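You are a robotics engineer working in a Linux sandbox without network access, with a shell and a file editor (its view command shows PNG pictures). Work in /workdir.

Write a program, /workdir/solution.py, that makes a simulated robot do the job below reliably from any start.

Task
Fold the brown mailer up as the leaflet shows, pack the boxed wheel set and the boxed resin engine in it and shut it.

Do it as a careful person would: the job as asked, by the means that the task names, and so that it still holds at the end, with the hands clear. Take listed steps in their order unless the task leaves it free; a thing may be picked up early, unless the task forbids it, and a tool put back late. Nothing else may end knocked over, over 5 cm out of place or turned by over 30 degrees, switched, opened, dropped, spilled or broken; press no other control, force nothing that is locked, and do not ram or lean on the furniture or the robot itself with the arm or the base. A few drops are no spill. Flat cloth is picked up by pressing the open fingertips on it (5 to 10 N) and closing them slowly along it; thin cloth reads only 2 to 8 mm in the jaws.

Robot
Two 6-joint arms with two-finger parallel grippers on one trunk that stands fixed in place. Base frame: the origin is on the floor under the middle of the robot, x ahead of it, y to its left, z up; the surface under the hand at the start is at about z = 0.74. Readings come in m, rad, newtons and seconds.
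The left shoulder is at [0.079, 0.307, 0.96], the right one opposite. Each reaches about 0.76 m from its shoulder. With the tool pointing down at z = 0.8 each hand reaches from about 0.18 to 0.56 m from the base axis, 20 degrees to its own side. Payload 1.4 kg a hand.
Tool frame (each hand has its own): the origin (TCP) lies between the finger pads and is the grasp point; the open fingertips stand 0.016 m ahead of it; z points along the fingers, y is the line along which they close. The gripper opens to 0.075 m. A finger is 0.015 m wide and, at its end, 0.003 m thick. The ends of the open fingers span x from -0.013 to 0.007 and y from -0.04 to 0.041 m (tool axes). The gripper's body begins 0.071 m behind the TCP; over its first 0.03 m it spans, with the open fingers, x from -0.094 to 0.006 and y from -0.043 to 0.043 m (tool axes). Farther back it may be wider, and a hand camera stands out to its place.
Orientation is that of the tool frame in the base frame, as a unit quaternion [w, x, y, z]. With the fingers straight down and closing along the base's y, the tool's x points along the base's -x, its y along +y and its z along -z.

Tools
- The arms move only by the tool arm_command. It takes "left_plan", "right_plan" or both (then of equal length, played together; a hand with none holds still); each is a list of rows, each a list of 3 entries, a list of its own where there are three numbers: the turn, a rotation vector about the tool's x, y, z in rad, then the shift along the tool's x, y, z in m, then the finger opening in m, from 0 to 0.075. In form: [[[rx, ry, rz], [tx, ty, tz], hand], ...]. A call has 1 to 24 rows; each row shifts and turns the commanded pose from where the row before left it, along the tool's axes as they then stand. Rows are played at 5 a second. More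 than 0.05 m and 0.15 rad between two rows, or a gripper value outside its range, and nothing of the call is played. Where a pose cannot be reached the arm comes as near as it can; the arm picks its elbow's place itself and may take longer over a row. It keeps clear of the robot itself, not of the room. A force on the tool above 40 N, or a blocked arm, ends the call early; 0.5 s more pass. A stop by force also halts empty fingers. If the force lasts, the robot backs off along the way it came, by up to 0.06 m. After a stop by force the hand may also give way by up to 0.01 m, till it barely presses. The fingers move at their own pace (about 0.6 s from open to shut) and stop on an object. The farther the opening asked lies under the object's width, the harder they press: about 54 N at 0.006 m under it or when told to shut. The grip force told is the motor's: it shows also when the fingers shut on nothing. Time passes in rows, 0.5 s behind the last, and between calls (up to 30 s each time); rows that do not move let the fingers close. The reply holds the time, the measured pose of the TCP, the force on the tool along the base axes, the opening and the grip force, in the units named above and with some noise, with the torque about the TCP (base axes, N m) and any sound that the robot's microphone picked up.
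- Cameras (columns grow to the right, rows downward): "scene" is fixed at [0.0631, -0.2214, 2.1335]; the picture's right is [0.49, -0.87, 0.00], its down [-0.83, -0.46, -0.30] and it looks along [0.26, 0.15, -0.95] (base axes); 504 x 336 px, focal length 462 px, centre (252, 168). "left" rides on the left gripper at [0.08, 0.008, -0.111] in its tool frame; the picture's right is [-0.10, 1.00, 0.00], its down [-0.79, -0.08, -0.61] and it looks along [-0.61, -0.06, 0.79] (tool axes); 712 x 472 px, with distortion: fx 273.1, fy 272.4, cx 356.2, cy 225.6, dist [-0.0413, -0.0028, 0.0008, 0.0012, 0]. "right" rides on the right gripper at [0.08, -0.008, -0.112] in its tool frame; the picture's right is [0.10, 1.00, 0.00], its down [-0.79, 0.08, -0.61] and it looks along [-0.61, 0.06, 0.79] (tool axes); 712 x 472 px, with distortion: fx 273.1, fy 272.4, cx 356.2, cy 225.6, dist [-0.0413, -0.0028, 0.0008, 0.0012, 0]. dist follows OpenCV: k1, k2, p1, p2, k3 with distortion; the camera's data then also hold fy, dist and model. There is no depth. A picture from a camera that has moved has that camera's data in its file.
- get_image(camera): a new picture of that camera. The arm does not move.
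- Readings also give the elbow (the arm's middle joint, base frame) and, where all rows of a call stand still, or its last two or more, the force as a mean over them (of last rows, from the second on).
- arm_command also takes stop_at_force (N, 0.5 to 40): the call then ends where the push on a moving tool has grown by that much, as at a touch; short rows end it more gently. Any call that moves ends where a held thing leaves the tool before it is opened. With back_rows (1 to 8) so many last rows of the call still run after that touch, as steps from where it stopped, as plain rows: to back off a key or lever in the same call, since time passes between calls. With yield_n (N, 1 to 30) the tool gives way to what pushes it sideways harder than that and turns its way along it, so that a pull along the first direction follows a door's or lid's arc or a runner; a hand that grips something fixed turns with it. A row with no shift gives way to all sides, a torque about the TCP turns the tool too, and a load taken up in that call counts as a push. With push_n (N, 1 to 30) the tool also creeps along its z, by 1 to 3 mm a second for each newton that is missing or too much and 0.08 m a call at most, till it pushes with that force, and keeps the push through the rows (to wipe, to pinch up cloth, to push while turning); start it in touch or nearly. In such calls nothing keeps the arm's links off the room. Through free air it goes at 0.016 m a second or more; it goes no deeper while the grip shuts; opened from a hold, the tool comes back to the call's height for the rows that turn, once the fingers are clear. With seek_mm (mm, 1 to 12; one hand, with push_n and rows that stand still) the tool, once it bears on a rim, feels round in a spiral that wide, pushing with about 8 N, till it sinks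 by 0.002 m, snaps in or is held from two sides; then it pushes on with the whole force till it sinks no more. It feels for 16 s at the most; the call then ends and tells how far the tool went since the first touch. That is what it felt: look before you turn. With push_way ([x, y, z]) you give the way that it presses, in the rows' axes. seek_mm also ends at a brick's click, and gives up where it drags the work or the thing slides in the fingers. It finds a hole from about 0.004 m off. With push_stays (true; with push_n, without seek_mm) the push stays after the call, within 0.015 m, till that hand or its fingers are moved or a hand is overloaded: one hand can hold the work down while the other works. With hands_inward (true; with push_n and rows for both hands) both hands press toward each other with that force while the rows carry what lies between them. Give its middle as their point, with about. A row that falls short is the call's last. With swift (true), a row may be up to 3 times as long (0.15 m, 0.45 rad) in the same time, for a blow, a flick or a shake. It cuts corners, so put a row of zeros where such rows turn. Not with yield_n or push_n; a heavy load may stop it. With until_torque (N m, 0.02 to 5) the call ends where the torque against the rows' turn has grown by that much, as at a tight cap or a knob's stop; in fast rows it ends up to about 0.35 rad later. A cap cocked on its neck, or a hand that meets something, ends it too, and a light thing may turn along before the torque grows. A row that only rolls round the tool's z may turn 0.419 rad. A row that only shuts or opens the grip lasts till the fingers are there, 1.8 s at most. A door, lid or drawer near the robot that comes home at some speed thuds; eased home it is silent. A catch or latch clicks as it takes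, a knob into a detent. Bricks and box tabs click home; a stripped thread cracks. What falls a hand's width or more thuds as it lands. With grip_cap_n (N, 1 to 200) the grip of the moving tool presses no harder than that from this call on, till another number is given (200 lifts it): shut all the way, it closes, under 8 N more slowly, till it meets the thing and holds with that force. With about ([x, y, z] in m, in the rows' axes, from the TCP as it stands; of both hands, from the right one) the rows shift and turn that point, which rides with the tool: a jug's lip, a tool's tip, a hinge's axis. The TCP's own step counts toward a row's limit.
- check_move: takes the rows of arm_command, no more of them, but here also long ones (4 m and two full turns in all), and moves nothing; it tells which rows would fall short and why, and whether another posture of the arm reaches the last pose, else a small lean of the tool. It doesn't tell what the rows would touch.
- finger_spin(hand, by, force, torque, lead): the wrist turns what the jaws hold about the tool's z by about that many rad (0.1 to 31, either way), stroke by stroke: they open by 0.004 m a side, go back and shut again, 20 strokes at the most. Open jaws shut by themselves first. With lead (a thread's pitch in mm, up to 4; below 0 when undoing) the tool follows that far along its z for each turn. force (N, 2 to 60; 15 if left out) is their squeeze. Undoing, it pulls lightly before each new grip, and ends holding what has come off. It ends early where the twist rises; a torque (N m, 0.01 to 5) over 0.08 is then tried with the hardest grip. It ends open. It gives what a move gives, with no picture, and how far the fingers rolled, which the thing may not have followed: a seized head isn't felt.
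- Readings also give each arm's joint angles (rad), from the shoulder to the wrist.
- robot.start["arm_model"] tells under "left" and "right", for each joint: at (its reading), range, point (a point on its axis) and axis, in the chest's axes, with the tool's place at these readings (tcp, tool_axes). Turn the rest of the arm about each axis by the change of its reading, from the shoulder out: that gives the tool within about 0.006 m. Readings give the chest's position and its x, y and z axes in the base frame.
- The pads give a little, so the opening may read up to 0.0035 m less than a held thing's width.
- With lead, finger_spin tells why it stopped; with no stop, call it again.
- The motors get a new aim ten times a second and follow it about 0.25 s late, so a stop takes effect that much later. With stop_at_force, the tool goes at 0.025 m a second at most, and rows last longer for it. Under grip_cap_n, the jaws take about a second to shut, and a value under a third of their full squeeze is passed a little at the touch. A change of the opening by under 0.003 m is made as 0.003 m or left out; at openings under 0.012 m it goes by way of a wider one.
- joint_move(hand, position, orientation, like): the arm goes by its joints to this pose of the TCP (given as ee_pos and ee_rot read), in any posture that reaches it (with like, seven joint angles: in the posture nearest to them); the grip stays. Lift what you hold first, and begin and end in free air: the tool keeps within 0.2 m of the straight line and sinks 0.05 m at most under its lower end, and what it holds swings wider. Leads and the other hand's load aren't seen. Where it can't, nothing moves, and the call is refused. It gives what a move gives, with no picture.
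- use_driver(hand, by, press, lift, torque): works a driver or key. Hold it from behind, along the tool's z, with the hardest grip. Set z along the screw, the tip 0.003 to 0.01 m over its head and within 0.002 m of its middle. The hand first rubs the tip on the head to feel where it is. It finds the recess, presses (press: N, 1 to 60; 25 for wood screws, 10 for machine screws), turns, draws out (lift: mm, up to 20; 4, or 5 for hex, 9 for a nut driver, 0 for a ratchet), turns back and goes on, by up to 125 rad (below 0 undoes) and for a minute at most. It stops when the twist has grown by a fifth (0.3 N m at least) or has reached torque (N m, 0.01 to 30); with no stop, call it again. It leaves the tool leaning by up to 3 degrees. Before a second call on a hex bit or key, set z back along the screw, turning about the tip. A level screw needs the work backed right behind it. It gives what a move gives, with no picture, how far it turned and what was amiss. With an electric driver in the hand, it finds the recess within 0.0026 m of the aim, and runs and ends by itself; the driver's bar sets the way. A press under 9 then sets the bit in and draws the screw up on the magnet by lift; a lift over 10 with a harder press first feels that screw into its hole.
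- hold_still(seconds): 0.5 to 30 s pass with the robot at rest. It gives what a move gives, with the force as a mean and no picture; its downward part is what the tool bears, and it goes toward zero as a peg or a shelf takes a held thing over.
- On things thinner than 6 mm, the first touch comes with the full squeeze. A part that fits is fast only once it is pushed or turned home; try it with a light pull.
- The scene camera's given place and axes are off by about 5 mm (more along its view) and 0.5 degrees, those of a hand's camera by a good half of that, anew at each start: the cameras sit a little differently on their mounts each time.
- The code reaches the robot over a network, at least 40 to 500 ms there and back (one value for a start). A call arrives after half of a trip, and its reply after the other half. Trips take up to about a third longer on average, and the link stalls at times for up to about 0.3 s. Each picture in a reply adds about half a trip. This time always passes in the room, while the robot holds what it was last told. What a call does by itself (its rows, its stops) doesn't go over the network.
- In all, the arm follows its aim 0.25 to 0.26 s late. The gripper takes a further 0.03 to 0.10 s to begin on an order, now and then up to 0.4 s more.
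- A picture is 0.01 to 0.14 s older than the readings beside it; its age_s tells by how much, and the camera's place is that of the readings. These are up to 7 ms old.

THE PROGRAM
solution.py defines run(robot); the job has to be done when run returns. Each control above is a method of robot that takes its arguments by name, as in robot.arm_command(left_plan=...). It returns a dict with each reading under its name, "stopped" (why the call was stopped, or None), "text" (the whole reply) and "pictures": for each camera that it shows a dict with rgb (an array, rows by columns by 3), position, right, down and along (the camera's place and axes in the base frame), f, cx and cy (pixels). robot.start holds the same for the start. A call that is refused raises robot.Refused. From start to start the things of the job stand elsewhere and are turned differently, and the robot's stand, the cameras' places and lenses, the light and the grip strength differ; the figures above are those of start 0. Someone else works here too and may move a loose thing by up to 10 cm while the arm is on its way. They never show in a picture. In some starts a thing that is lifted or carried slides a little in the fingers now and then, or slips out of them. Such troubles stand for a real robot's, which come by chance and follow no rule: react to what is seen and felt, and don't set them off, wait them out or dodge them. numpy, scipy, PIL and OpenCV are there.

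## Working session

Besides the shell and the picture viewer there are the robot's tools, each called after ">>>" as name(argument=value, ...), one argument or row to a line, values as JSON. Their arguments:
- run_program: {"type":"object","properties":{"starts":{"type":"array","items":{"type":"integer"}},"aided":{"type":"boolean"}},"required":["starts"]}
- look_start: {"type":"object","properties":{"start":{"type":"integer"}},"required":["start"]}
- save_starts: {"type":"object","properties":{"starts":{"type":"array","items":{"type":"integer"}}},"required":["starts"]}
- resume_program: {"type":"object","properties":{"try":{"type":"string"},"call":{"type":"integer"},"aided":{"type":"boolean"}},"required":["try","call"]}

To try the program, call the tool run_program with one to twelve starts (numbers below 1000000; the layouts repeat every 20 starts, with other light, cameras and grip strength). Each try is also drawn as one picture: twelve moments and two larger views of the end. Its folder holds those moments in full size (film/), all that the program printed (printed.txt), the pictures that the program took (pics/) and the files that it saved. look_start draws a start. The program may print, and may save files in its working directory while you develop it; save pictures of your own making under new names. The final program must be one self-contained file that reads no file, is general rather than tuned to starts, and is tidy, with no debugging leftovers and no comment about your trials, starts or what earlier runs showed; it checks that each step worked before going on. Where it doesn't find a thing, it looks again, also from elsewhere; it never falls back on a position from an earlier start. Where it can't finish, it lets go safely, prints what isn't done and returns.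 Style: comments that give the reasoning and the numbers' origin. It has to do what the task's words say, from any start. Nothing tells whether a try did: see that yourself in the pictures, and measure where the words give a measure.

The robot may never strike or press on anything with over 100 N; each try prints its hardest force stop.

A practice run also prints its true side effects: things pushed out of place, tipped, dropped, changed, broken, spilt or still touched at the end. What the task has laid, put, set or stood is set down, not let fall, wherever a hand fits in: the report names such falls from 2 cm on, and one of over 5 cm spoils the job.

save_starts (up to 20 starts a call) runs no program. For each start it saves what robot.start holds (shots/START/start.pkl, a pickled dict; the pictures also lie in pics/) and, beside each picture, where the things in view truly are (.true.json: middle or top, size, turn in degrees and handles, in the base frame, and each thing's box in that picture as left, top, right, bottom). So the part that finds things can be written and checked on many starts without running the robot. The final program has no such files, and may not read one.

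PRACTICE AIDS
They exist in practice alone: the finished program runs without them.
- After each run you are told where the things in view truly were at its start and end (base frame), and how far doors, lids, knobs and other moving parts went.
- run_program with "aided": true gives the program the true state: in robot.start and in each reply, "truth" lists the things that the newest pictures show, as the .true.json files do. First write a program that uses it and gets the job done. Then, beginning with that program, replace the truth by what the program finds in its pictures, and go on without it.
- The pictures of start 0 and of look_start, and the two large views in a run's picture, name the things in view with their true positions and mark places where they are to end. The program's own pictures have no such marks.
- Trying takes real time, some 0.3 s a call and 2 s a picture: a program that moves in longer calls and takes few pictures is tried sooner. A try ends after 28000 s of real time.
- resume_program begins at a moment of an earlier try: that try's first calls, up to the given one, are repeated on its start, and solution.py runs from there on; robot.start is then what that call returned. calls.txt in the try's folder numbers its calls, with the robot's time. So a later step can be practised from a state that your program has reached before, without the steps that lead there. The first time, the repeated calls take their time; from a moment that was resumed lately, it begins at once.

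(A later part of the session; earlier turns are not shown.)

```bash
cd /workdir && cat src/e_fold.py
```

```text
    def glide(self, **paths):
        self.rig.move(step=0.03, **paths)

    def press(self, hand, point, R, force, opening=75, finger=0, above=60):
        """Come down on the card and bear on it."""
        self.glide(**{hand: [self.at(hand, (*point, z), R, opening, finger) for z in (above, 14)]})
        self.rig.move(step=0.005, rest=1, **{hand: [self.at(hand, (*point, 1), R, opening, finger, (0, 0, -f)) for f in (0, force)]})

    def lift(self, *hands, by=0.06):
        rig = self.rig
        free = {h: Pose(*rig.pose(h)[:2], rig.aim[h].opening) for h in hands}
        rig.move(step=0.02, **{h: [pose._replace(p=pose.p + [0, 0, z]) for z in (0.004, by)] for h, pose in free.items()})

    def anchor(self, hand, y=47):
        self.press(hand, (-8, y), rot("x", -15) @ pointing(0, 21), 15, 4, above=130)

    def shove(self, **ends):
        """Slide what the fingertips bear on along the table; its friction takes about 0.4 of their load."""
        rig = self.rig
        pulls = {h: -0.4 * end.push[2] * unit((end.p - rig.aim[h].p) * [1, 1, 0]) for h, end in ends.items()}
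        for _ in range(4):
            rig.move(step=0.012, rest=2, **{h: end._replace(push=end.push + pulls[h]) for h, end in ends.items()})
            if all(np.linalg.norm((end.p - rig.pose(h).p)[:2]) < 0.007 for h, end in ends.items()):
                break
            # The soft arm has stopped short: pull with what it takes, but not so hard that the fingertips slip.
            pulls = {h: limited(rig.force(h) * [1, 1, 0], -0.8 * end.push[2]) for h, end in ends.items()}

    def drag(self, x):
        """Slide and turn the mailer with a hand on each of its flat sides, or on a wing where the side is too near."""
        near = {h: self.at(h, (10, 130, 0), DOWN).p[0] < 0.28 and self.mailer["back"] < 5 for h in HANDS}

        def poses(z, force=0):
            return {h: self.at(h, (175, 112, z) if near[h] else (10, 130, z),
                               pointing(-97 + 25 * near[h] - SIDE[h] * np.degrees(self.mailer.state[2]), 28), 4, 0, (0, 0, -force))
                    for h in HANDS}

        self.glide(**poses(90))
        self.glide(**poses(14))
        for force in (0, 6):
            self.rig.move(step=0.005, **poses(1, force))
        self.mailer.state[:3] = x, 0, 0
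        self.shove(**poses(1, 6))
        self.lift(*HANDS, by=0.09)

    def carry(self, x):
        """Slide and turn the mailer by its raised front wall."""
        hand = "left" if self.mailer.state[1] > 0 else "right"
        grip = "front", (-104, 28), edgewise(-15, 1)
        self.aside(OTHER[hand])
        self.take(hand, *grip, 36)
        self.mailer.state[:3] = x, 0, 0
        self.bend(hand, *grip, [{}], down=1.5, rest=3)
        self.leave(hand)

    def centre(self, near, far, slack=1):
        """Bring the mailer square before the robot, between `near` and `far` m ahead."""
        def there():
            x, y, yaw = self.mailer.state[:3]
            return near < x < far and abs(y) < 0.022 * slack and abs(yaw) < np.radians(4) * slack

        flat = all(self.mailer[hand + " outer"] < 15 for hand in HANDS)
        self.step("bring the mailer within reach", there, self.drag if flat else self.carry, (near + far) / 2, tries=5)

    def tip_up(self, hand, panel, point, outward, azimuth, inside, length, lean=55):
        """Bear on the card at `point`, `inside` mm from a crease, pinch the far edge of its panel and tip it up."""
        rig = self.rig
        outward, angle = np.array([*outward, 0]), self.mailer[panel_name(hand, panel)]
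        finger, width = -np.sign(pointing(azimuth)[:, 1] @ outward), inside + length * np.cos(np.radians(angle))
        flat = angle < 14
        start = -3.3 if flat else -1.5

        def pose(degrees, opening, force, z=1, shared=False, under=0):
            R = turn(np.cross(outward, [0, 0, 1]) * np.radians(degrees)) @ pointing(azimuth, tilt)
            p = self.at(hand, (*point, z), R, opening, finger, (0, 0, -force))
            return p._replace(opening=max(opening - under, 0) * MM, contact=p.contact * [1, 0.6 if shared else 1, 1])

        eases = {}
        for tilt in (20, 23, 26):
            eases[tilt] = rig.ease(hand, [pose(start, 75, 19), pose(lean / 2, width, 19), pose(lean, width, 17)])
        tilt = max(eases, key=eases.get)
        LOG("tilt", panel, {k: round(v) for k, v in eases.items()})
        self.glide(**{hand: [pose(start, 75, 0, z) for z in (80, 15)], OTHER[hand]: self.park(OTHER[hand])})
        rig.move(step=0.004, rest=1, **{hand: [pose(start, 75, 0), pose(start, 75, 19, shared=flat)]})
        while True:
            rig.move(step=0.005, rest=3, squeeze=13 if flat else 10, **{hand: pose(start, width, 19, shared=flat, under=8)})
            felt = min(width, rig.pose(hand).opening / MM)
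            if flat or width <= 10 or rig.reading[hand + "_grasp_force"] > 5 and felt > width - 6:
                break
            width = max(10, width - (8 if width > 45 else 16))
        rig.move(step=0.001, **{hand: pose(start + 4, felt, 19, under=10)})
        # A panel that already stands steeply slides up the closing finger till it is upright.
        lean = lean if felt > 25 else 20
        while lean > 40 and rig.ease(hand, [pose(lean, felt, 17)]) < 0:
            lean -= 3
        rig.move(step=0.008, rest=3 if felt > 25 else 12, **{hand: pose(lean, felt, 17, under=14)})
        rig.move(step=0.01, squeeze=200, **{hand: [pose(lean / 2, max(felt, 20), 12), pose(0, 75, 6)]})
        self.lift(hand, by=0.07)
        self.expect(hand, **{panel: 62 if felt <= 25 else 21 + 0.6 * angle})

    def take(self, hand, panel, point, R, opening=30, away=0.04, rise=0.05):
        """Slide the open fingers over a panel and grip it by its faces."""
        rig = self.rig
        pose = self.on(hand, panel, (*point, 0), R, opening)
        near = pose._replace(p=pose.p - away * pose.R[:, 2])
        self.glide(**{hand: [near._replace(p=near.p + [0, 0, rise]), near]})
        rig.move(step=0.008, **{hand: pose})
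        rig.move(step=0.005, rest=2, squeeze=200, **{hand: pose._replace(opening=0)})

    def bend(self, hand, panel, point, R, stages, down=5, inward=0, rest=1):
        """Lead a gripped panel through the given fold angles, bearing down so that the bottom stays on the table."""
        path = []
        for folds in stages:
            change = self.mailer.folded(hand, **folds).state - self.mailer.state
            count = 1 + int(np.degrees(np.abs(change).max()) / 15)
            for _ in range(count):
                self.mailer = self.mailer.moved(change / count)
                path.append(self.on(hand, panel, (*point, 0), R, push=(0, -inward, -down)))
        self.rig.move(step=0.01, rest=rest, **{hand: path})

    def leave(self, hand, away=0.04, opening=0.03):
        """Open and draw back along the fingers, then up."""
        rig = self.rig
        pose = Pose(*rig.pose(hand)[:2], opening)
        rig.move(step=0.008, rest=1, **{hand: pose})
        pose = pose._replace(p=pose.p - away * pose.R[:, 2])
        rig.move(step=0.015, **{hand: [pose, pose._replace(p=pose.p + [0, 0, 0.05])]})

    def expect(self, hand, **folds):
        self.mailer = self.mailer.folded(hand, **folds)

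    def tip_ear(self, hand):
        self.tip_up(hand, "back ear", (82, 80), (0, 1), 0, 10, 53)

    def start_back(self, hand):
        def ease(R):
            first = self.on(hand, "back ear", (84, 121, 0), R)
            near = first._replace(p=first.p - 0.03 * first.R[:, 2] + [0, 0, 0.02])
            return self.rig.ease(hand, [near, first] + [self.on(hand, "back ear", (84, 121, 0), R, push=(0, 0, -5), **s) for s in stages])

        self.aside(OTHER[hand])
        for end in (96, 88, 78, 66, 56):
            stages = [dict(back=35, back_ear=58), dict(back=55, back_ear=48), dict(back=end, back_ear=96 - 0.87 * end)]
            R = max((edgewise(azimuth, -1) for azimuth in range(-100, -151, -5)), key=ease)
            if ease(R) > 4:
                break
        grip = "back ear", (84, 121), R
        self.take(hand, *grip, 40, 0.03, 0.02)
        self.bend(hand, *grip, stages, rest=8)
        self.bend(hand, *grip, [dict(back=end / 2, back_ear=60)], down=2)
        self.leave(hand, 0.03)

    def hook_side(self, hand):
        self.tip_up(hand, "inner", (-3, 158), (0, 1), 0, 5, 62)

    def tip_front(self, hand):
        self.tip_up(hand, "front", (-49, 55), (-1, 0), -90, 8, 63, 50)

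    def raise_front(self, hand):
        """Carry the wall's edge up on the pad of a finger, then push the wall far over with its tip."""
        R, now = toward(12, -28, 92), min(self.mailer["front"], 60)

        def pose(point, push=(0, 0, 0)):
            return self.at(hand, point, R, 36, -np.sign(R[0, 1]), push)

        def on_edge(angle, ahead, below, force=0):
            return pose(self.place(hand, "front", (-119, 35, 0), front=angle) + [ahead, 0, -below], (force, 0, 0))

        def on_face(angle, x, force=0):
            return pose(self.place(hand, "front", (x, 35, -2), front=angle), rot("y", angle) @ [0, 0, force])

        self.aside(hand)
        self.press(OTHER[hand], (28, 60), pointing(-90, 35), 22, 4, above=110)
        self.glide(**{hand: [on_edge(now, -14, -50), on_edge(now, -14, 17)]})
        self.rig.move(step=0.007, **{hand: [on_edge(now, 2, 17), on_edge(now / 2 + 31, 2, 13, 2), on_edge(62, 2, 10, 3.5),
                                            on_face(78, -111, 3.5), on_face(100, -111, 3.5)]})
        self.rig.move(step=0.007, rest=15, **{hand: [on_face(122, -107, 3.5), on_face(142, -106, 5)]})
        self.rig.move(step=0.012, **{hand: [on_face(122, -107), on_face(100, -111), on_edge(62, 2, 10)]})
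        self.lift(*HANDS)
        self.expect(hand, front=82)

    def fold_front_ear(self, hand):
        self.press(OTHER[hand], (0, 150), pointing(-90, 30), 15, above=110)
        now = self.mailer[hand + " front ear"]
        self.expect(hand, front_ear=np.clip(18, now, now + 24))
        grip = "front ear", (-93, 113), edgewise(-10, -1)
        self.take(hand, *grip, 50)
        self.bend(hand, *grip, [dict(front=86, front_ear=40), dict(front_ear=116)], rest=15)
        self.bend(hand, *grip, [dict(front_ear=75)], down=2)
        self.leave(hand, opening=0.04)
        self.lift(OTHER[hand])
        self.expect(hand, front=82, front_ear=65)

    def raise_back(self, hand):
        self.press(OTHER[hand], (-15, 153), pointing(-90, 45), 15, 36, above=110)
        grip = "back ear", (91, 122), edgewise(-123, -1)
        self.take(hand, *grip, 26)
        self.bend(hand, *grip, [dict(back=a, back_ear=b) for a, b in ((55, 55), (80, 25), (90, 0), (115, -4), (140, -10))], down=8, rest=25)
        self.bend(hand, *grip, [dict(back=90, back_ear=0)])
        self.finish_back_ear(hand, grip)

    def fold_back_ear(self, hand):
        self.press(OTHER[hand], (-12, 150), pointing(-90, 35), 15, 60, above=110)
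        self.expect(hand, back_ear=max(20, self.mailer[hand + " back ear"]))
        grip = "back ear", (91, 133), edgewise(-120, -1)
        self.take(hand, *grip, 52)
        self.finish_back_ear(hand, grip)

    def finish_back_ear(self, hand, grip):
        self.bend(hand, *grip, [dict(back=86, back_ear=60), dict(back_ear=116)], rest=15)
        self.bend(hand, *grip, [dict(back_ear=66)], down=2)
        self.leave(hand, 0.005, 0.024)
        self.lift(OTHER[hand])
        self.expect(hand, back=77)

    def straighten_wing(self, hand):
        """Bend a wing of the lid back that has been brushed forward, into the way of the side wall."""
        self.aside(hand)
        self.anchor(OTHER[hand], 38)
        grip = "wing", (185, 121), edgewise(-135, -1)
        self.take(hand, *grip, 40)
        self.bend(hand, *grip, [dict(wing=-27)], down=0, rest=5)
        self.bend(hand, *grip, [dict(wing=-11)], down=0)
        self.leave(hand, 0.045)
        self.lift(OTHER[hand], by=0.13)

    def raise_side(self, hand):
        rig = self.rig
        self.aside(hand)
        self.anchor(OTHER[hand])
        grip = ("inner", (-15, 190), edgewise(-68, -1))
        under = [self.at(hand, (-15, y, z), rot("x", 35) @ grip[2], 30, 1) for y, z in ((245, 80), (245, 14), (240, 8), (192, 8))]
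        self.glide(**{hand: under[:2]})
        self.mailer = self.mailer.folded(hand, outer=6, top=2, inner=33)
        rig.move(step=0.008, rest=2, squeeze=200, **{hand: under[2:] + [self.on(hand, "inner", (-15, 190, 0), grip[2], w) for w in (16, 0)]})
        self.bend(hand, *grip, [dict(outer=30, top=4, inner=45), dict(outer=102, top=0, inner=-2)], down=0, inward=2.5, rest=12)
        self.bend(hand, *grip, [dict(outer=55, top=1, inner=18)], down=0)
        self.leave(hand, 0.04, 0.05)
        self.lift(OTHER[hand], by=0.12)
        self.expect(hand, outer=46, inner=21)

    def pinching(self, hand, outer, top, inner, force=0, low=124):
        folds = dict(outer=outer, top=top, inner=inner)
        tip = self.place(hand, "inner", (-5, 197, -1.4), **folds)
        _, across, up = (self.place(hand, "outer", (-5, low, -1.4), **folds) - tip) * [1, 1, -1]
        lean = min(57, np.degrees(np.arctan2(up, across)))
        pose = self.at(hand, tip, rot("x", -lean) @ pointing(0, 24), np.hypot(up, across), -1, (0, -force, 0))
        return pose._replace(contact=pose.contact * [1, 0, 1])

    def meet_side(self, hand):
        now = [self.mailer[f"{hand} {name}"] for name in ("outer", "top", "inner")]
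        pose, out = self.pinching(hand, *np.minimum(now, (90, 4, 32))), self.mailer.axes[:, 1] * SIDE[hand]
        self.glide(**{hand: [pose._replace(p=pose.p + 0.05 * out + [0, 0, 0.05]), pose._replace(p=pose.p + 0.03 * out)]})
        return pose

    def overbend_side(self, hand):
        self.aside(hand)
        self.anchor(OTHER[hand], 62)
        path = [self.pinching(hand, *a) for a in ((70, 3, 28, 0, 128), (95, 4, 32, 1, 132), (112, 4, 32, 2, 134), (123, 4, 32, 2.5, 134))]
        self.rig.move(step=0.012, rest=12, **{hand: [self.meet_side(hand)] + path})
        pose, out = self.pinching(hand, 65, 2, 20), self.mailer.axes[:, 1] * SIDE[hand]
        self.rig.move(step=0.015, **{hand: [self.pinching(hand, 95, 3, 22), pose, pose._replace(p=pose.p + 0.05 * out + [0, 0, 0.03])]})
        self.lift(OTHER[hand], by=0.14)
        self.expect(hand, outer=59, front_ear=78, back_ear=78, front=63, back=58)

    def erect(self, hand, wall):
        grip = {"front": ("front ear", (-90, 122), edgewise(-8, -1)), "back": ("back ear", (90, 127), edgewise(-130, -1))}[wall]
        self.take(hand, *grip, 26, 0.045)
        self.bend(hand, *grip, [{wall: 90, wall + "_ear": 90}], down=5)

    def seat(self, hand):
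        rig, other = self.rig, OTHER[hand]
        R = rot("x", -48) @ pointing(0, 24)

        def prop(y, z, opening, down=0):
            return self.at(other, (-3, -y, z), R, opening, 1, (0, 0, -down))

        def ridge(z, force=0):
            return self.at(hand, (-24, wall - 6, z), toward(14, 0, 230), 1, 0, (0, 0, -force))

        wall = self.tip(hand)[1]
        self.glide(**{other: [prop(-30, 150, 15), prop(20, 70, 15)]})
        rig.move(step=0.01, **{other: [prop(wall - 40, 20, 15), prop(wall - 22, 10, 15)]})
        rig.move(step=0.004, rest=1, **{other: [prop(wall - 22, 4, 15), prop(wall - 22, 4, 15, 10)]})
        foot, wall = wall - 22, self.tip(hand)[1]
        opening = (wall - 4.5 + self.tip(other, 1)[1]) / np.cos(np.radians(48))
        rig.move(step=0.004, rest=2, **{other: prop(foot, 4, opening, 10)})
        rig.move(step=0.01, **{hand: [self.at(hand, (-5, wall + 1, z), pointing(0, 24), 18) for z in (39, 39, 39, 85)] + [ridge(85)]})
        rig.move(step=0.004, rest=2, **{hand: [ridge(69), ridge(67, 10)]})
        for extra, force in ((3.2, 24), (3.2, 28), (6.4, 8), (6.4, 26), (6.4, 31)):
            rig.move(step=0.004, rest=1, **{other: prop(foot, 4, opening + extra, 10)})
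            rig.move(step=0.004, rest=4, **{hand: ridge(65, force)})
            if "click" in rig.reading.get("heard", ""):
                break
        rig.move(step=0.004, rest=6, **{hand: ridge(65, 27)})
        self.lift(hand)
        rig.move(step=0.006, **{other: [prop(foot, 4, 12, 10), prop(foot, 8, 12)]})
        self.glide(**{other: [prop(50, 20, 12), prop(20, 70, 12), prop(-30, 150, 12)]})

    def tip(self, hand, finger=0):
        """Where a fingertip is, in the terms of `at`."""
        p, R, opening, *_ = self.rig.pose(hand)
        tip = p + R @ [4 * MM, finger * SIDE[hand] * opening / 2, 16 * MM]
        return (tip - self.mailer.origin) @ self.mailer.axes * [1, SIDE[hand], 1] / MM

    def roll(self, hand, first):
        rig, other = self.rig, OTHER[hand]
        self.aside(hand)
        self.anchor(other, 47 if first else 38)
        # An inner wall that hangs down from an earlier try has to be pushed up over the ears.
        force = 3 * (self.mailer[hand + " inner"] > 55)

        def stages(*folds):
            return [self.pinching(hand, *fold) for fold in folds]

        def astride(lean):
            return self.at(hand, (-5, 88.5, 38), rot("x", -lean) @ pointing(0, 24), 0, 0, (0, 0, -3))

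        path = [self.meet_side(hand)] + stages((75, 4, 32, force), (87, 6, 45, force), (87, 8, 65, force / 2), (87, 9, 80))
        rig.move(step=0.009, rest=2, **{hand: path})
        self.expect(hand, outer=92, top=max(11, self.mailer[hand + " top"]), inner=max(54, self.mailer[hand + " inner"]),
                    front_ear=93, back_ear=93)
        if first:
            self.lift(other, by=0.13)
            self.survey(other)
            self.erect(other, "front")
            self.leave(other, 0.03, 0.026)
            self.survey(other)
            self.erect(other, "back")
        rig.move(step=0.006, **{hand: stages((90, 10, 102), (90, 13, 116), (90, 20, 128), (90, 35, 130))})
        rig.move(step=0.004, rest=3, **{hand: astride(9)})
        for _ in range(2):
            # Fingers that have crept up to the fold have no lever on the inner wall: loosen them and wedge them down.
            p, R, opening, *_ = rig.pose(hand)
            height = self.tip(hand)[2]
            if height > 46:
                deeper = p + R[:, 2] * (height - 35) * MM
                rig.move(step=0.004, rest=2, **{hand: [Pose(place, R, opening + 0.0045) for place in (p, deeper, deeper)]})
                rig.move(step=0.004, rest=3, **{hand: [Pose(deeper, R, 0), astride(9)]})
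        if first:
            self.leave(other, 0.02, 0.026)
        else:
            self.lift(other, by=0.13)
        rig.move(step=0.004, rest=5, **{hand: astride(0)})
        if rig.pose(hand).opening > 0.015:
            rig.move(step=0.01, **{hand: stages((90, 20, 128), (90, 10, 102), (87, 8, 65), (75, 4, 32), (55, 4, 32))})
            raise Trouble("the inner wall jams")
        self.expect(hand, outer=90, top=57, inner=123, front=88, back=88, front_ear=90, back_ear=90)
        self.survey(other)
        self.seat(hand)
        self.expect(hand, top=86, inner=94)

    def press_home(self, hand):
        self.aside(OTHER[hand])
        path = [self.at(hand, (-10, 86, z), toward(18, 5, 180), 2, 0, (0, 0, -f)) for z, f in ((130, 0), (82, 0), (66, 0), (65, 25))]
        self.glide(**{hand: path[:2]})
        self.rig.move(step=0.004, rest=6, **{hand: path[2:]})
        self.lift(hand)

    def fold(self):
        def past(panel, degrees):
            return lambda: self.mailer[panel] > degrees

        if self.mailer["back"] < 31:
            self.step("raise an ear of the back wall", past("left back ear", 48), self.tip_ear, "left", ahead=(*self.flat, 1.3), tries=9)
        self.step("raise the back wall", past("back", 31), self.start_back, "left", ahead=(self.flat[0] - 0.01, self.flat[1] + 0.01, 1.8), tries=4)
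        for hand in HANDS:
            self.step(f"lift the {hand} side off the table", past(hand + " inner", 17), self.hook_side, hand, ahead=(0.362, 0.39), tries=5)
        self.step("tip the front wall up", past("front", 24), self.tip_front, "right", ahead=(0.362, 0.39), tries=8)
        self.step("stand the front wall up", past("front", 76), self.raise_front, "right", ahead=(0.36, 0.41))
        for hand in HANDS:
            self.step(f"fold the {hand} front ear", past(hand + " front ear", 52), self.fold_front_ear, hand, ahead=(0.36, 0.43))
        self.step("stand the back wall up", past("back", 70), self.raise_back, "left", ahead=(0.38, 0.41))
        for hand in HANDS:
            self.step(f"fold the {hand} back ear", past(hand + " back ear", 52), self.fold_back_ear, hand, ahead=(0.375, 0.415))
        for hand in HANDS:
            self.step(f"straighten the {hand} wing", lambda: self.mailer[hand + " wing"] < 0, self.straighten_wing, hand)
        self.step("raise the right side", past("right outer", 35), self.raise_side, "right", ahead=(0.385, 0.41))
        self.step("raise the left side", past("left outer", 35), self.raise_side, "left", ahead=(0.378, 0.42, 2))
        self.step("bend the right side in", past("right outer", 53), self.overbend_side, "right", ahead=(0.378, 0.42, 2))
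        for hand in HANDS:
            self.step(f"roll the {hand} side over the ears", past(hand + " top", 72), self.roll, hand, hand == "left", ahead=(0.378, 0.42, 2))
        for hand in HANDS[::-1]:
            self.press_home(hand)
        self.survey()
        self.centre(0.38, 0.408, 1.3)
```

```bash
cd /workdir && cat src/f_pack.py src/g_lid.py dev/harness.py dev/x1.py dev/mk.py
```

```text
    def room(self, point):
        """Distance on the table from a point to the mailer as seen from above."""
        return np.linalg.norm((self.mailer.marks()[0] - point)[:, :2], axis=1).min()

    def slide(self, item):
        """Bear on an item and slide it to a free place beside the work, where a hand can take it whichever way it lies."""
        rig = self.rig
        hand = "left" if item.origin[1] > self.mailer.state[1] else "right"
        places = [np.array([x, SIDE[hand] * 0.345, TABLE]) for x in np.arange(0.45, 0.54, 0.01)]
        goal = max(places, key=lambda place: min(self.room(place), 0.08))
        corner = np.array([item.origin[0], *goal[1:]])

        def pose(place, z, force=0):
            return self.at(hand, (0, 0, z), pointing(0, tilt), 20, 0, (0, 0, -force), item._replace(origin=place, yaw=0))

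        for tilt in range(20, 41, 5):
            if rig.ease(hand, [pose(place, z) for place in (item.origin, corner) for z in (20, 80)]) > 20:
                break
        top = item.size[2] - 2
        self.glide(**{hand: [pose(item.origin, z) for z in (90, top + 12)]})
        rig.move(step=0.005, rest=1, **{hand: [pose(item.origin, top, force) for force in (0, 5)]})
        for place in (corner, goal):
            self.shove(**{hand: pose(place, top, 5)})
        self.lift(hand, by=0.08)
        self.seen[item.name] = goal

    def make_room(self):
        for kind in ITEMS:
            for _ in range(4):
                item = self.locate(kind)
                if abs(item.origin[1]) > 0.315:
                    break
                self.slide(item)
            else:
                raise Failure(f"move the {kind.name} out of the way")

    def grip(self, hand, item, z, opening):
        return self.at(hand, (-10, 0, z), pointing(0, 22), opening, frame=item)

    def pack(self, kind):
        rig = self.rig
        for _ in range(6):
            item = self.locate(kind)
            x, y, _ = (item.origin - self.mailer.origin) @ self.mailer.axes / MM
            if abs(x) < HALF_X and abs(y) < HALF_Y:
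                return
            hand = "left" if y > 0 else "right"
            ease, item = max(((rig.ease(hand, [self.grip(hand, way, z, 75) for z in (4, 60)]), way)
                              for way in (item, item._replace(yaw=item.yaw + np.pi))), key=lambda pair: pair[0])
            if ease < 15 or abs(y) < 290:
                self.slide(item)
                continue
            self.glide(**{hand: [self.grip(hand, item, z, 75) for z in (110, 35)], OTHER[hand]: self.park(OTHER[hand])})
            rig.look(hand)
            rig.move(step=0.008, rest=1, **{hand: self.grip(hand, item, 4, 75)})
            rig.move(step=0.015, rest=7, squeeze=12, **{hand: self.grip(hand, item, 4, 0)})

            def over(x, y, z, opening=0):
                return self.at(hand, (x, y, z), pointing(0, 22), opening)

            self.glide(**{hand: [self.grip(hand, item, 18, 0), over(0, 280, 18), over(-25, 165, 18), over(-25, 150, 85), over(-20, 34, 85), over(-8, 34, 75)]})
            rig.look(hand)
            rig.move(step=0.01, **{hand: over(-8, 34, 12)})
            rig.move(step=0.004, rest=1, **{hand: over(-8, 34, 4)})
            rig.move(step=0.015, rest=3, **{hand: over(-8, 34, 4, kind.size[1] + 8)})
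            rig.move(step=0.015, squeeze=200, **{hand: over(-8, 34, 110, kind.size[1] + 8)})
            self.seen[kind.name] = over(2, 34, 0).p
            self.survey()
        raise Failure(f"pack the {kind.name}")

    def holding(self, hand, z, opening, force=0, y=50):
        return self.at(hand, (-57, y, z), pointing(-90, 54), opening, 0, (0, 0, -force))

    def hold_box(self, hand):
        """Grip the front wall and bear down; the hand leans far out, so that the lid's flap clears it."""
        self.glide(**{hand: [self.holding(hand, 100, 25, y=170), self.holding(hand, 88, 25)], OTHER[hand]: self.park(OTHER[hand])})
        self.rig.move(step=0.01, squeeze=200, rest=2, **{hand: [self.holding(hand, 51, opening) for opening in (25, 0)]})
        self.rig.move(step=0.01, **{hand: self.holding(hand, 51, 0, 9)})

    def free_box(self, hand):
        self.rig.move(step=0.015, **{hand: [self.holding(hand, *a) for a in ((51, 0), (51, 25), (51, 25), (85, 25))]})
        self.glide(**{hand: self.holding(hand, 100, 25, y=170)})

    def crease_wing(self, hand):
        self.hold_box(OTHER[hand])
        grip = "wing", (185, 121), edgewise(-135, -1)
        self.take(hand, *grip, 40)
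        self.bend(hand, *grip, [dict(wing=113, lid=-3)], down=0, rest=12)
        self.bend(hand, *grip, [dict(wing=65)], down=0)
        self.leave(hand, 0.045, 0.03)
        self.aside(hand)
        self.free_box(OTHER[hand])

    def crease_flap(self, hand):
        self.hold_box(OTHER[hand])
        grip = "flap", (262, 30), edgewise(-140, -1)
        self.take(hand, *grip, 40, rise=0)
        self.bend(hand, *grip, [dict(lid=-10, flap=50), dict(lid=-22, flap=102)], down=0, rest=12)
        self.bend(hand, *grip, [dict(lid=-5, flap=57)], down=0)
        self.leave(hand, 0.045, 0.03)
        self.aside(hand)
        self.free_box(OTHER[hand])
        self.expect(hand, lid=-2, flap=52)

    def astride(self, hand, point, tilt, opening, finger):
        """Fingers closing along x, with the one nearer to the robot (-1) or the farther one (1) at `point`."""
        R = pointing(0, tilt, -90)
        return self.at(hand, point, R, opening, finger * np.sign(R[0, 1]))

    def pinch_flap(self, hand):
        def pose(x, z, opening, tilt=15, y=5):
            return self.astride(hand, (x, y, z), tilt, opening, -1)

        self.glide(**{hand: [pose(40, 225, 70, 28, 200), pose(42, 222, 70, 28)], OTHER[hand]: self.park(OTHER[hand])})
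        path = [pose(*a) for a in ((42, 198, 70, 25), (20, 188, 70, 20), (1, 170, 70), (-1, 150, 64), (6, 133, 56), (19, 131, 22))]
        self.rig.move(step=0.007, rest=12, **{hand: path})
        self.expect(hand, lid=3, flap=83)
        self.rig.move(step=0.01, **{hand: [pose(6, 135, 60), pose(-8, 165, 70), pose(-8, 200, 70, 25)]})
        self.glide(**{hand: pose(-8, 200, 70, 25, 220)})

    def pinch_wing(self, hand):
        self.hold_box(OTHER[hand])
        R = rot("y", 90 - self.mailer["back"] - self.mailer["lid"]) @ pointing(-90, 71)
        path = [self.at(hand, self.place(hand, "lid", (163, y, ahead)), R, opening, -np.sign(R[0, 1]))
                for ahead, y, opening in ((50, 190, 60), (34, 125, 60), (36, 83, 58), (33, 64, 54), (27, 56, 44), (9, 55, 11), (36, 170, 58))]
        self.glide(**{hand: path[:2]})
        self.rig.move(step=0.007, rest=12, **{hand: path[2:6]})
        self.expect(hand, wing=91)
        self.rig.move(step=0.01, **{hand: [path[4], path[2]]})
        self.glide(**{hand: path[6]})
        self.free_box(OTHER[hand])

    def tuck(self, hand):
        rig = self.rig

        def corner(lid, flap, tilt, wider=0, up=0, y=0):
            tip = self.place(hand, "flap", (265, y, -1.4), lid=lid, flap=flap)
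            edge, hinge = (self.place(hand, "lid", (x, y, -1.4), lid=lid) - tip for x in (229, 119))
            _, across, along = pointing(0, tilt, -90).T
            other = edge + (hinge - edge) * (edge @ along) / ((edge - hinge) @ along)
            return self.astride(hand, tip + [0, 0, up], tilt, min(75, max(abs(other @ across), abs(edge @ across)) + wider), -1)

        def on_lid(lid, tilt, opening):
            return self.astride(hand, self.place(hand, "lid", (194, 0, -1.4), lid=lid), tilt, opening, 1)

        now = self.mailer["lid"], self.mailer["flap"]
        self.glide(**{hand: [corner(*now, 25, 30, 35, y) for y in (200, 0)], OTHER[hand]: self.park(OTHER[hand])})
        # The far finger closes on the lid only once the lid leans so far that this finger is well below the fold.
        def stages(*folds):
            return [corner(lid, flap, tilt, np.interp(lid, (15, 32), (20, 0))) for lid, flap, tilt in folds]

        first = stages((now[0] + 2, now[1] + 6, 18), (now[0] + 5, 100, 14), (now[0] + 9, 115, 12))
        rig.move(step=0.006, **{hand: [corner(now[0], now[1] + 2, 22, 25)] + first})
        folds = (15, 116, 12), (22, 116, 12), (30, 114, 12), (39, 113, 12), (48, 114, 17), (55, 115, 23), (61, 115, 27), (66, 114, 28), (69, 112, 26)
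        rig.sweep(5, 0.006, **{hand: stages(*(fold for fold in folds if fold[0] > now[0] + 11))})
        self.expect(hand, lid=64, flap=109)
        self.survey(OTHER[hand])
        rig.sweep(8, 0.006, **{hand: [on_lid(*a) for a in ((73, 12, 45), (76, 10, 62), (83, 10, 62), (90, 10, 62))]})
        rig.move(step=0.005, rest=10, **{hand: on_lid(90, 10, 62)._replace(push=np.array([0, 0, -16.0]))})
        self.expect(hand, lid=90, flap=90)
        self.lift(hand, by=0.1)

    def shut(self):
        def past(panel, degrees):
            return lambda: self.mailer[panel] > degrees

        for hand in HANDS:
            self.step(f"crease the {hand} wing of the lid", past(hand + " wing", 48), self.crease_wing, hand)
        self.step("crease the tuck flap", past("flap", 42), self.crease_flap, "right")
        self.step("fold the tuck flap in", past("flap", 72), self.pinch_flap, "right")
        for hand in HANDS[::-1]:
            self.step(f"fold the {hand} wing in", past(hand + " wing", 87), self.pinch_wing, hand)
        self.step("shut the lid", past("lid", 86), self.tuck, "left")

    def prepare(self):
        self.make_room()
        far = self.mailer.marks()[0][:, 0].max()
        self.survey()
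        self.flat = tuple(np.clip(far - 0.277, 0.283, 0.345) + np.array([-0.012, 0.012]))
# ---- development harness
import pickle, base64, time, traceback
np.set_printoptions(precision=1,suppress=True,linewidth=220)
SHORT={'front wall':'F','back wall':'B','lid':'L','tuck flap':'T'}
LONG={'front wall':'front','back wall':'back','lid':'lid','tuck flap':'flap'}
for _h in HANDS:
    for _a,_b,_c in(('front ear','fe','front ear'),('back ear','be','back ear'),('outer wall','o','outer'),('wall top','t','top'),('inner wall','i','inner'),('lid wing','w','wing')):
        SHORT[_h+' '+_a]=_h[0]+_b; LONG[_h+' '+_a]=_h+' '+_c
class Spy:
    def __init__(s,robot,n=0):
        s._r=robot; s.start=robot.start; s.Refused=robot.Refused; s.n=n; s.log=[]; s.truth=robot.start.get('truth'); s.rig=None; s.job=None; s.verbose=False; s.prev={}
    def true_mailer(s):
        return s.prev
    def changes(s):
        out=[]
        for t in s.truth or []:
            n=t['name']
            if n=='brown mailer': k,v='M',(round(t['centre'][0]*1000),round(t['centre'][1]*1000),round(t['centre'][2]*1000-741),round(t['yaw']+90),t['tilt'])
            elif n.startswith('boxed'): k,v=n[6:11],(round(t['centre'][0]*1000),round(t['centre'][1]*1000),round(t['centre'][2]*1000-749),round(t['yaw']),t['tilt'])
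            elif 'now' in t and n[13:] in SHORT: k,v=SHORT[n[13:]],round(t['now'])
            else: continue
            if s.prev.get(k,0)!=v: out.append(f'{k}={v}'.replace(' ',''))
            s.prev[k]=v
        T={t['name'][13:]:t for t in s.truth or []}
        for k,wall,sg in(('B','back',1),('F','front',-1)):
            ears=[T[n] for n in T if n.endswith(wall+' ear')]
            if wall+' wall' not in T and ears and 'M' in s.prev:
                M=s.prev['M']; t=ears[0]; c=rot('z',M[3]).T@(np.array(t['centre'])*1000-[M[0],M[1],741+M[2]])
                if len(ears)>1: c2=rot('z',M[3]).T@(np.array(ears[1]['centre'])*1000-[M[0],M[1],741+M[2]])
                a=lambda c,t:np.degrees(np.arctan2(c[2],sg*c[0]-56.5)-np.arctan2(25*np.sin(np.radians(t['now'])),30))
                v=round(a(c,t) if len(ears)<2 else (a(c,t)+a(c2,ears[1]))/2)
                if abs(v-s.prev.get(k,0))>4: out.append(f'{k}~{v}'); s.prev[k]=v
        return ' '.join(out)
    def __getattr__(s,name):
        def call(**kw):
            r=getattr(s._r,name)(**kw); s.n+=1; s.truth=r.get('truth')
            ex={k:v for k,v in r.items() if not k.startswith(('left_','right_','chest','text','time','truth','pictures','taken','stops so','stopped in')) and 'joints allow' not in k and v}
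            ch=s.changes(); msg=''
            e=dict(n=s.n,name=name,r={k:v for k,v in r.items() if k!='pictures'},true=dict(s.prev))
            if name=='get_image':
                e.update(cam=kw['camera'],pic=r['pictures'][kw['camera']],reading={k:v for k,v in s.rig.reading.items() if k!='pictures'},x=s.rig.calibration.x.copy()); msg='pic '+kw['camera']
                if getattr(s.job,'mailer',None) is not None: e['state']=s.job.mailer.state.copy()
            elif 'left_ee_pos' in r and s.rig:
                s.rig.reading=r; m=getattr(s.job,'mailer',None)
                for h in HANDS:
                    if h+'_plan' in kw and m is not None:
                        p,R,g,*_=s.rig.pose(h); f=lambda v:','.join('%.0f'%x for x in v); mir=np.array([1,SIDE[h],1])
                        tips=[m.axes.T@(p+R@[0.004,k*SIDE[h]*g/2,0.016]-m.origin)*1000*mir for k in((-1,1) if g>0.006 else (0,))]
                        msg+=' %s %s F%s%s'%(h[0].upper(),'|'.join(map(f,tips)),','.join('%.1f'%x for x in m.axes.T@s.rig.force(h)*mir),' g%.0f/%.0f'%(g*1000,r[h+'_grasp_force']) if g>0.0005 else '')
                msg=msg.replace(', ',',')
                e['poses']={h:tuple(s.rig.pose(h)) for h in HANDS}; e['cmd']=dict(s.rig.command); e['aim']={h:tuple(a) for h,a in s.rig.aim.items()}
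                if m is not None: e['state']=m.state.copy()
            s.log.append(e)
            if s.verbose or ex: LOG(s.n,msg,ch,ex or '')
            return r
        return call
_lines=[]
def LOG(*a): _lines.append(' '.join(str(x) for x in a))
def ckpt(job,name):
    spy=job.rig.robot; job.rig.robot=None
    def st(o):
        if isinstance(o,(Rig,Calibration,Arm,Mailer)): return ('__obj__',type(o).__name__,st(o.__dict__))
        if isinstance(o,Pose): return tuple(o)
        if isinstance(o,dict): return {k:st(v) for k,v in o.items() if k!='pictures'}
        return o
    pickle.dump((spy.n,spy.prev,st(job.__dict__)),open(f'ck_{name}.pkl','wb')); job.rig.robot=spy
    LOG('CKPT',name,spy.n)
def restore(o):
    if isinstance(o,tuple) and len(o)==3 and isinstance(o[0],str) and o[0]=='__obj__':
        x=object.__new__(globals()[o[1]]); x.__dict__.update(restore(o[2]))
        if o[1]=='Rig': x.__dict__.setdefault('slack',{h:np.zeros(6) for h in HANDS}); x.__dict__.setdefault('carrying',False)
        return x
    if isinstance(o,dict): return {k:restore(v) for k,v in o.items()}
    return o
def run(robot):
    if STATE:
        n,prev,d=pickle.loads(base64.b64decode(STATE)); spy=Spy(robot,n); spy.prev=prev
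        job=object.__new__(Job); job.__dict__.update(restore(d)); job.rig.robot=spy; job.rig.aim={h:Pose(*a) for h,a in job.rig.aim.items()}
    else:
        spy=Spy(robot); job=Job(spy)
    spy.rig=job.rig; spy.job=job
    try: experiment(job,spy)
    except Exception as x: LOG([(f.name,f.line[:60]) for f in traceback.extract_tb(x.__traceback__)[1:]],repr(x)); print('EXC')
    ckpt(job,'end')
    pickle.dump(spy.log,open('log.pkl','wb')); open('log.txt','w').write('\n'.join(_lines)+'\n')
def thing(spy,name):
    t=[t for t in spy.truth if t['name']==name]; return t[0] if t else None
def sync(job,spy):
    m=np.array(spy.prev['M'],float); m=np.array([m[0]/1000,m[1]/1000,np.radians(m[3])])
    if not hasattr(job,'off'): job.off=job.mailer.state[:3]-m
    job.mailer.state[:3]=m+job.off
    for k,v in SHORT.items():
        if v in spy.prev: job.mailer[LONG[k]]=spy.prev[v]
def _state(m): return ' '.join('%s=%.0f'%(SHORT[k],m[v]) for k,v in LONG.items() if abs(m[v])>2)
def _track(job,views):
    sync(job,job.rig.robot); LOG('  M',job.rig.robot.prev['M'],_state(job.mailer))
def _locate(job,kind):
    spy=job.rig.robot; k=('boxed '+kind.name)[6:11]
    job.rig.look('scene'); sync(job,spy)
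    x,y,_,yaw,_=spy.prev[k]; h='left' if y>0 else 'right'
    if job.room(np.array([x/1000,y/1000,0]))>0.04:
        job.glide(**{h:job.at(h,(-15,0,110),pointing(0,35 if x>560 else 25),0,frame=kind._replace(origin=np.array([x/1000,y/1000,TABLE])))})
    job.rig.look(h); x,y,_,yaw,_=spy.prev[k]; LOG('  item',k,spy.prev[k])
    return kind._replace(origin=np.array([x/1000+job.off[0],y/1000+job.off[1],TABLE]),yaw=np.radians(yaw))
def _note(job,what): ckpt(job,str(job.rig.robot.n)); _lines[-1]='STEP %d %s t=%.0f'%(job.rig.robot.n,what,job.rig.reading['time'])
Job.note=_note
if not hasattr(Job,'track'): Job.track=_track
if not hasattr(Job,'locate'): Job.locate=_locate
def experiment(job,spy):
    spy.verbose=True
    if job.mailer is None: job.calibrate(); sync(job,spy); ckpt(job,'cal')
    if not hasattr(job,'flat'): job.seen={}; job.prepare()
    if job.mailer['right top']<85: job.fold()
    if job.mailer['left wing']<20:
        for kind in ITEMS: job.note('pack'); job.pack(kind)
    job.shut()
    job.glide(**{h:job.park(h) for h in HANDS})
# mk.py x1 [RUN CKPT [CALL]]: CALL moves the checkpoint's arm state to that call of the same run
import sys,glob,base64,pickle
import numpy as np
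src=''.join(open(f).read() for f in sorted(glob.glob('/workdir/src/*.py')))
st=''
if len(sys.argv)>2:
    d=sorted(glob.glob(f'/workdir/runs/{sys.argv[2]}{"" if "_" in sys.argv[2] else "_*"}'))[-1]; b=open(f'{d}/ck_{sys.argv[3]}.pkl','rb').read()
    if len(sys.argv)>4:
        _,_,J=pickle.loads(b); n=int(sys.argv[4]); L=pickle.load(open(d+'/log.pkl','rb')); e=[e for e in L if e['n']<=n and 'cmd' in e][-1]; R=J['rig'][2]
        R['reading']=e['r']; R['command']=e['cmd']; R['aim']=e.get('aim') or {h:(*e['poses'][h][:2],0 if e['r'][h+'_grasp_force']>3 else e['poses'][h][2]) for h in e['poses']}
        if 'state' in e: J['mailer'][2]['state']=e['state']
        b=pickle.dumps((n,e['true'],J))
    st=base64.b64encode(b).decode(); print(d,pickle.loads(b)[0])
out=src+'\n'+open('/workdir/dev/harness.py').read()+f'\nSTATE={st!r}\n'+open('/workdir/dev/'+sys.argv[1]+'.py').read()
compile(out,'solution.py','exec'); open('/workdir/solution.py','w').write(out)
```

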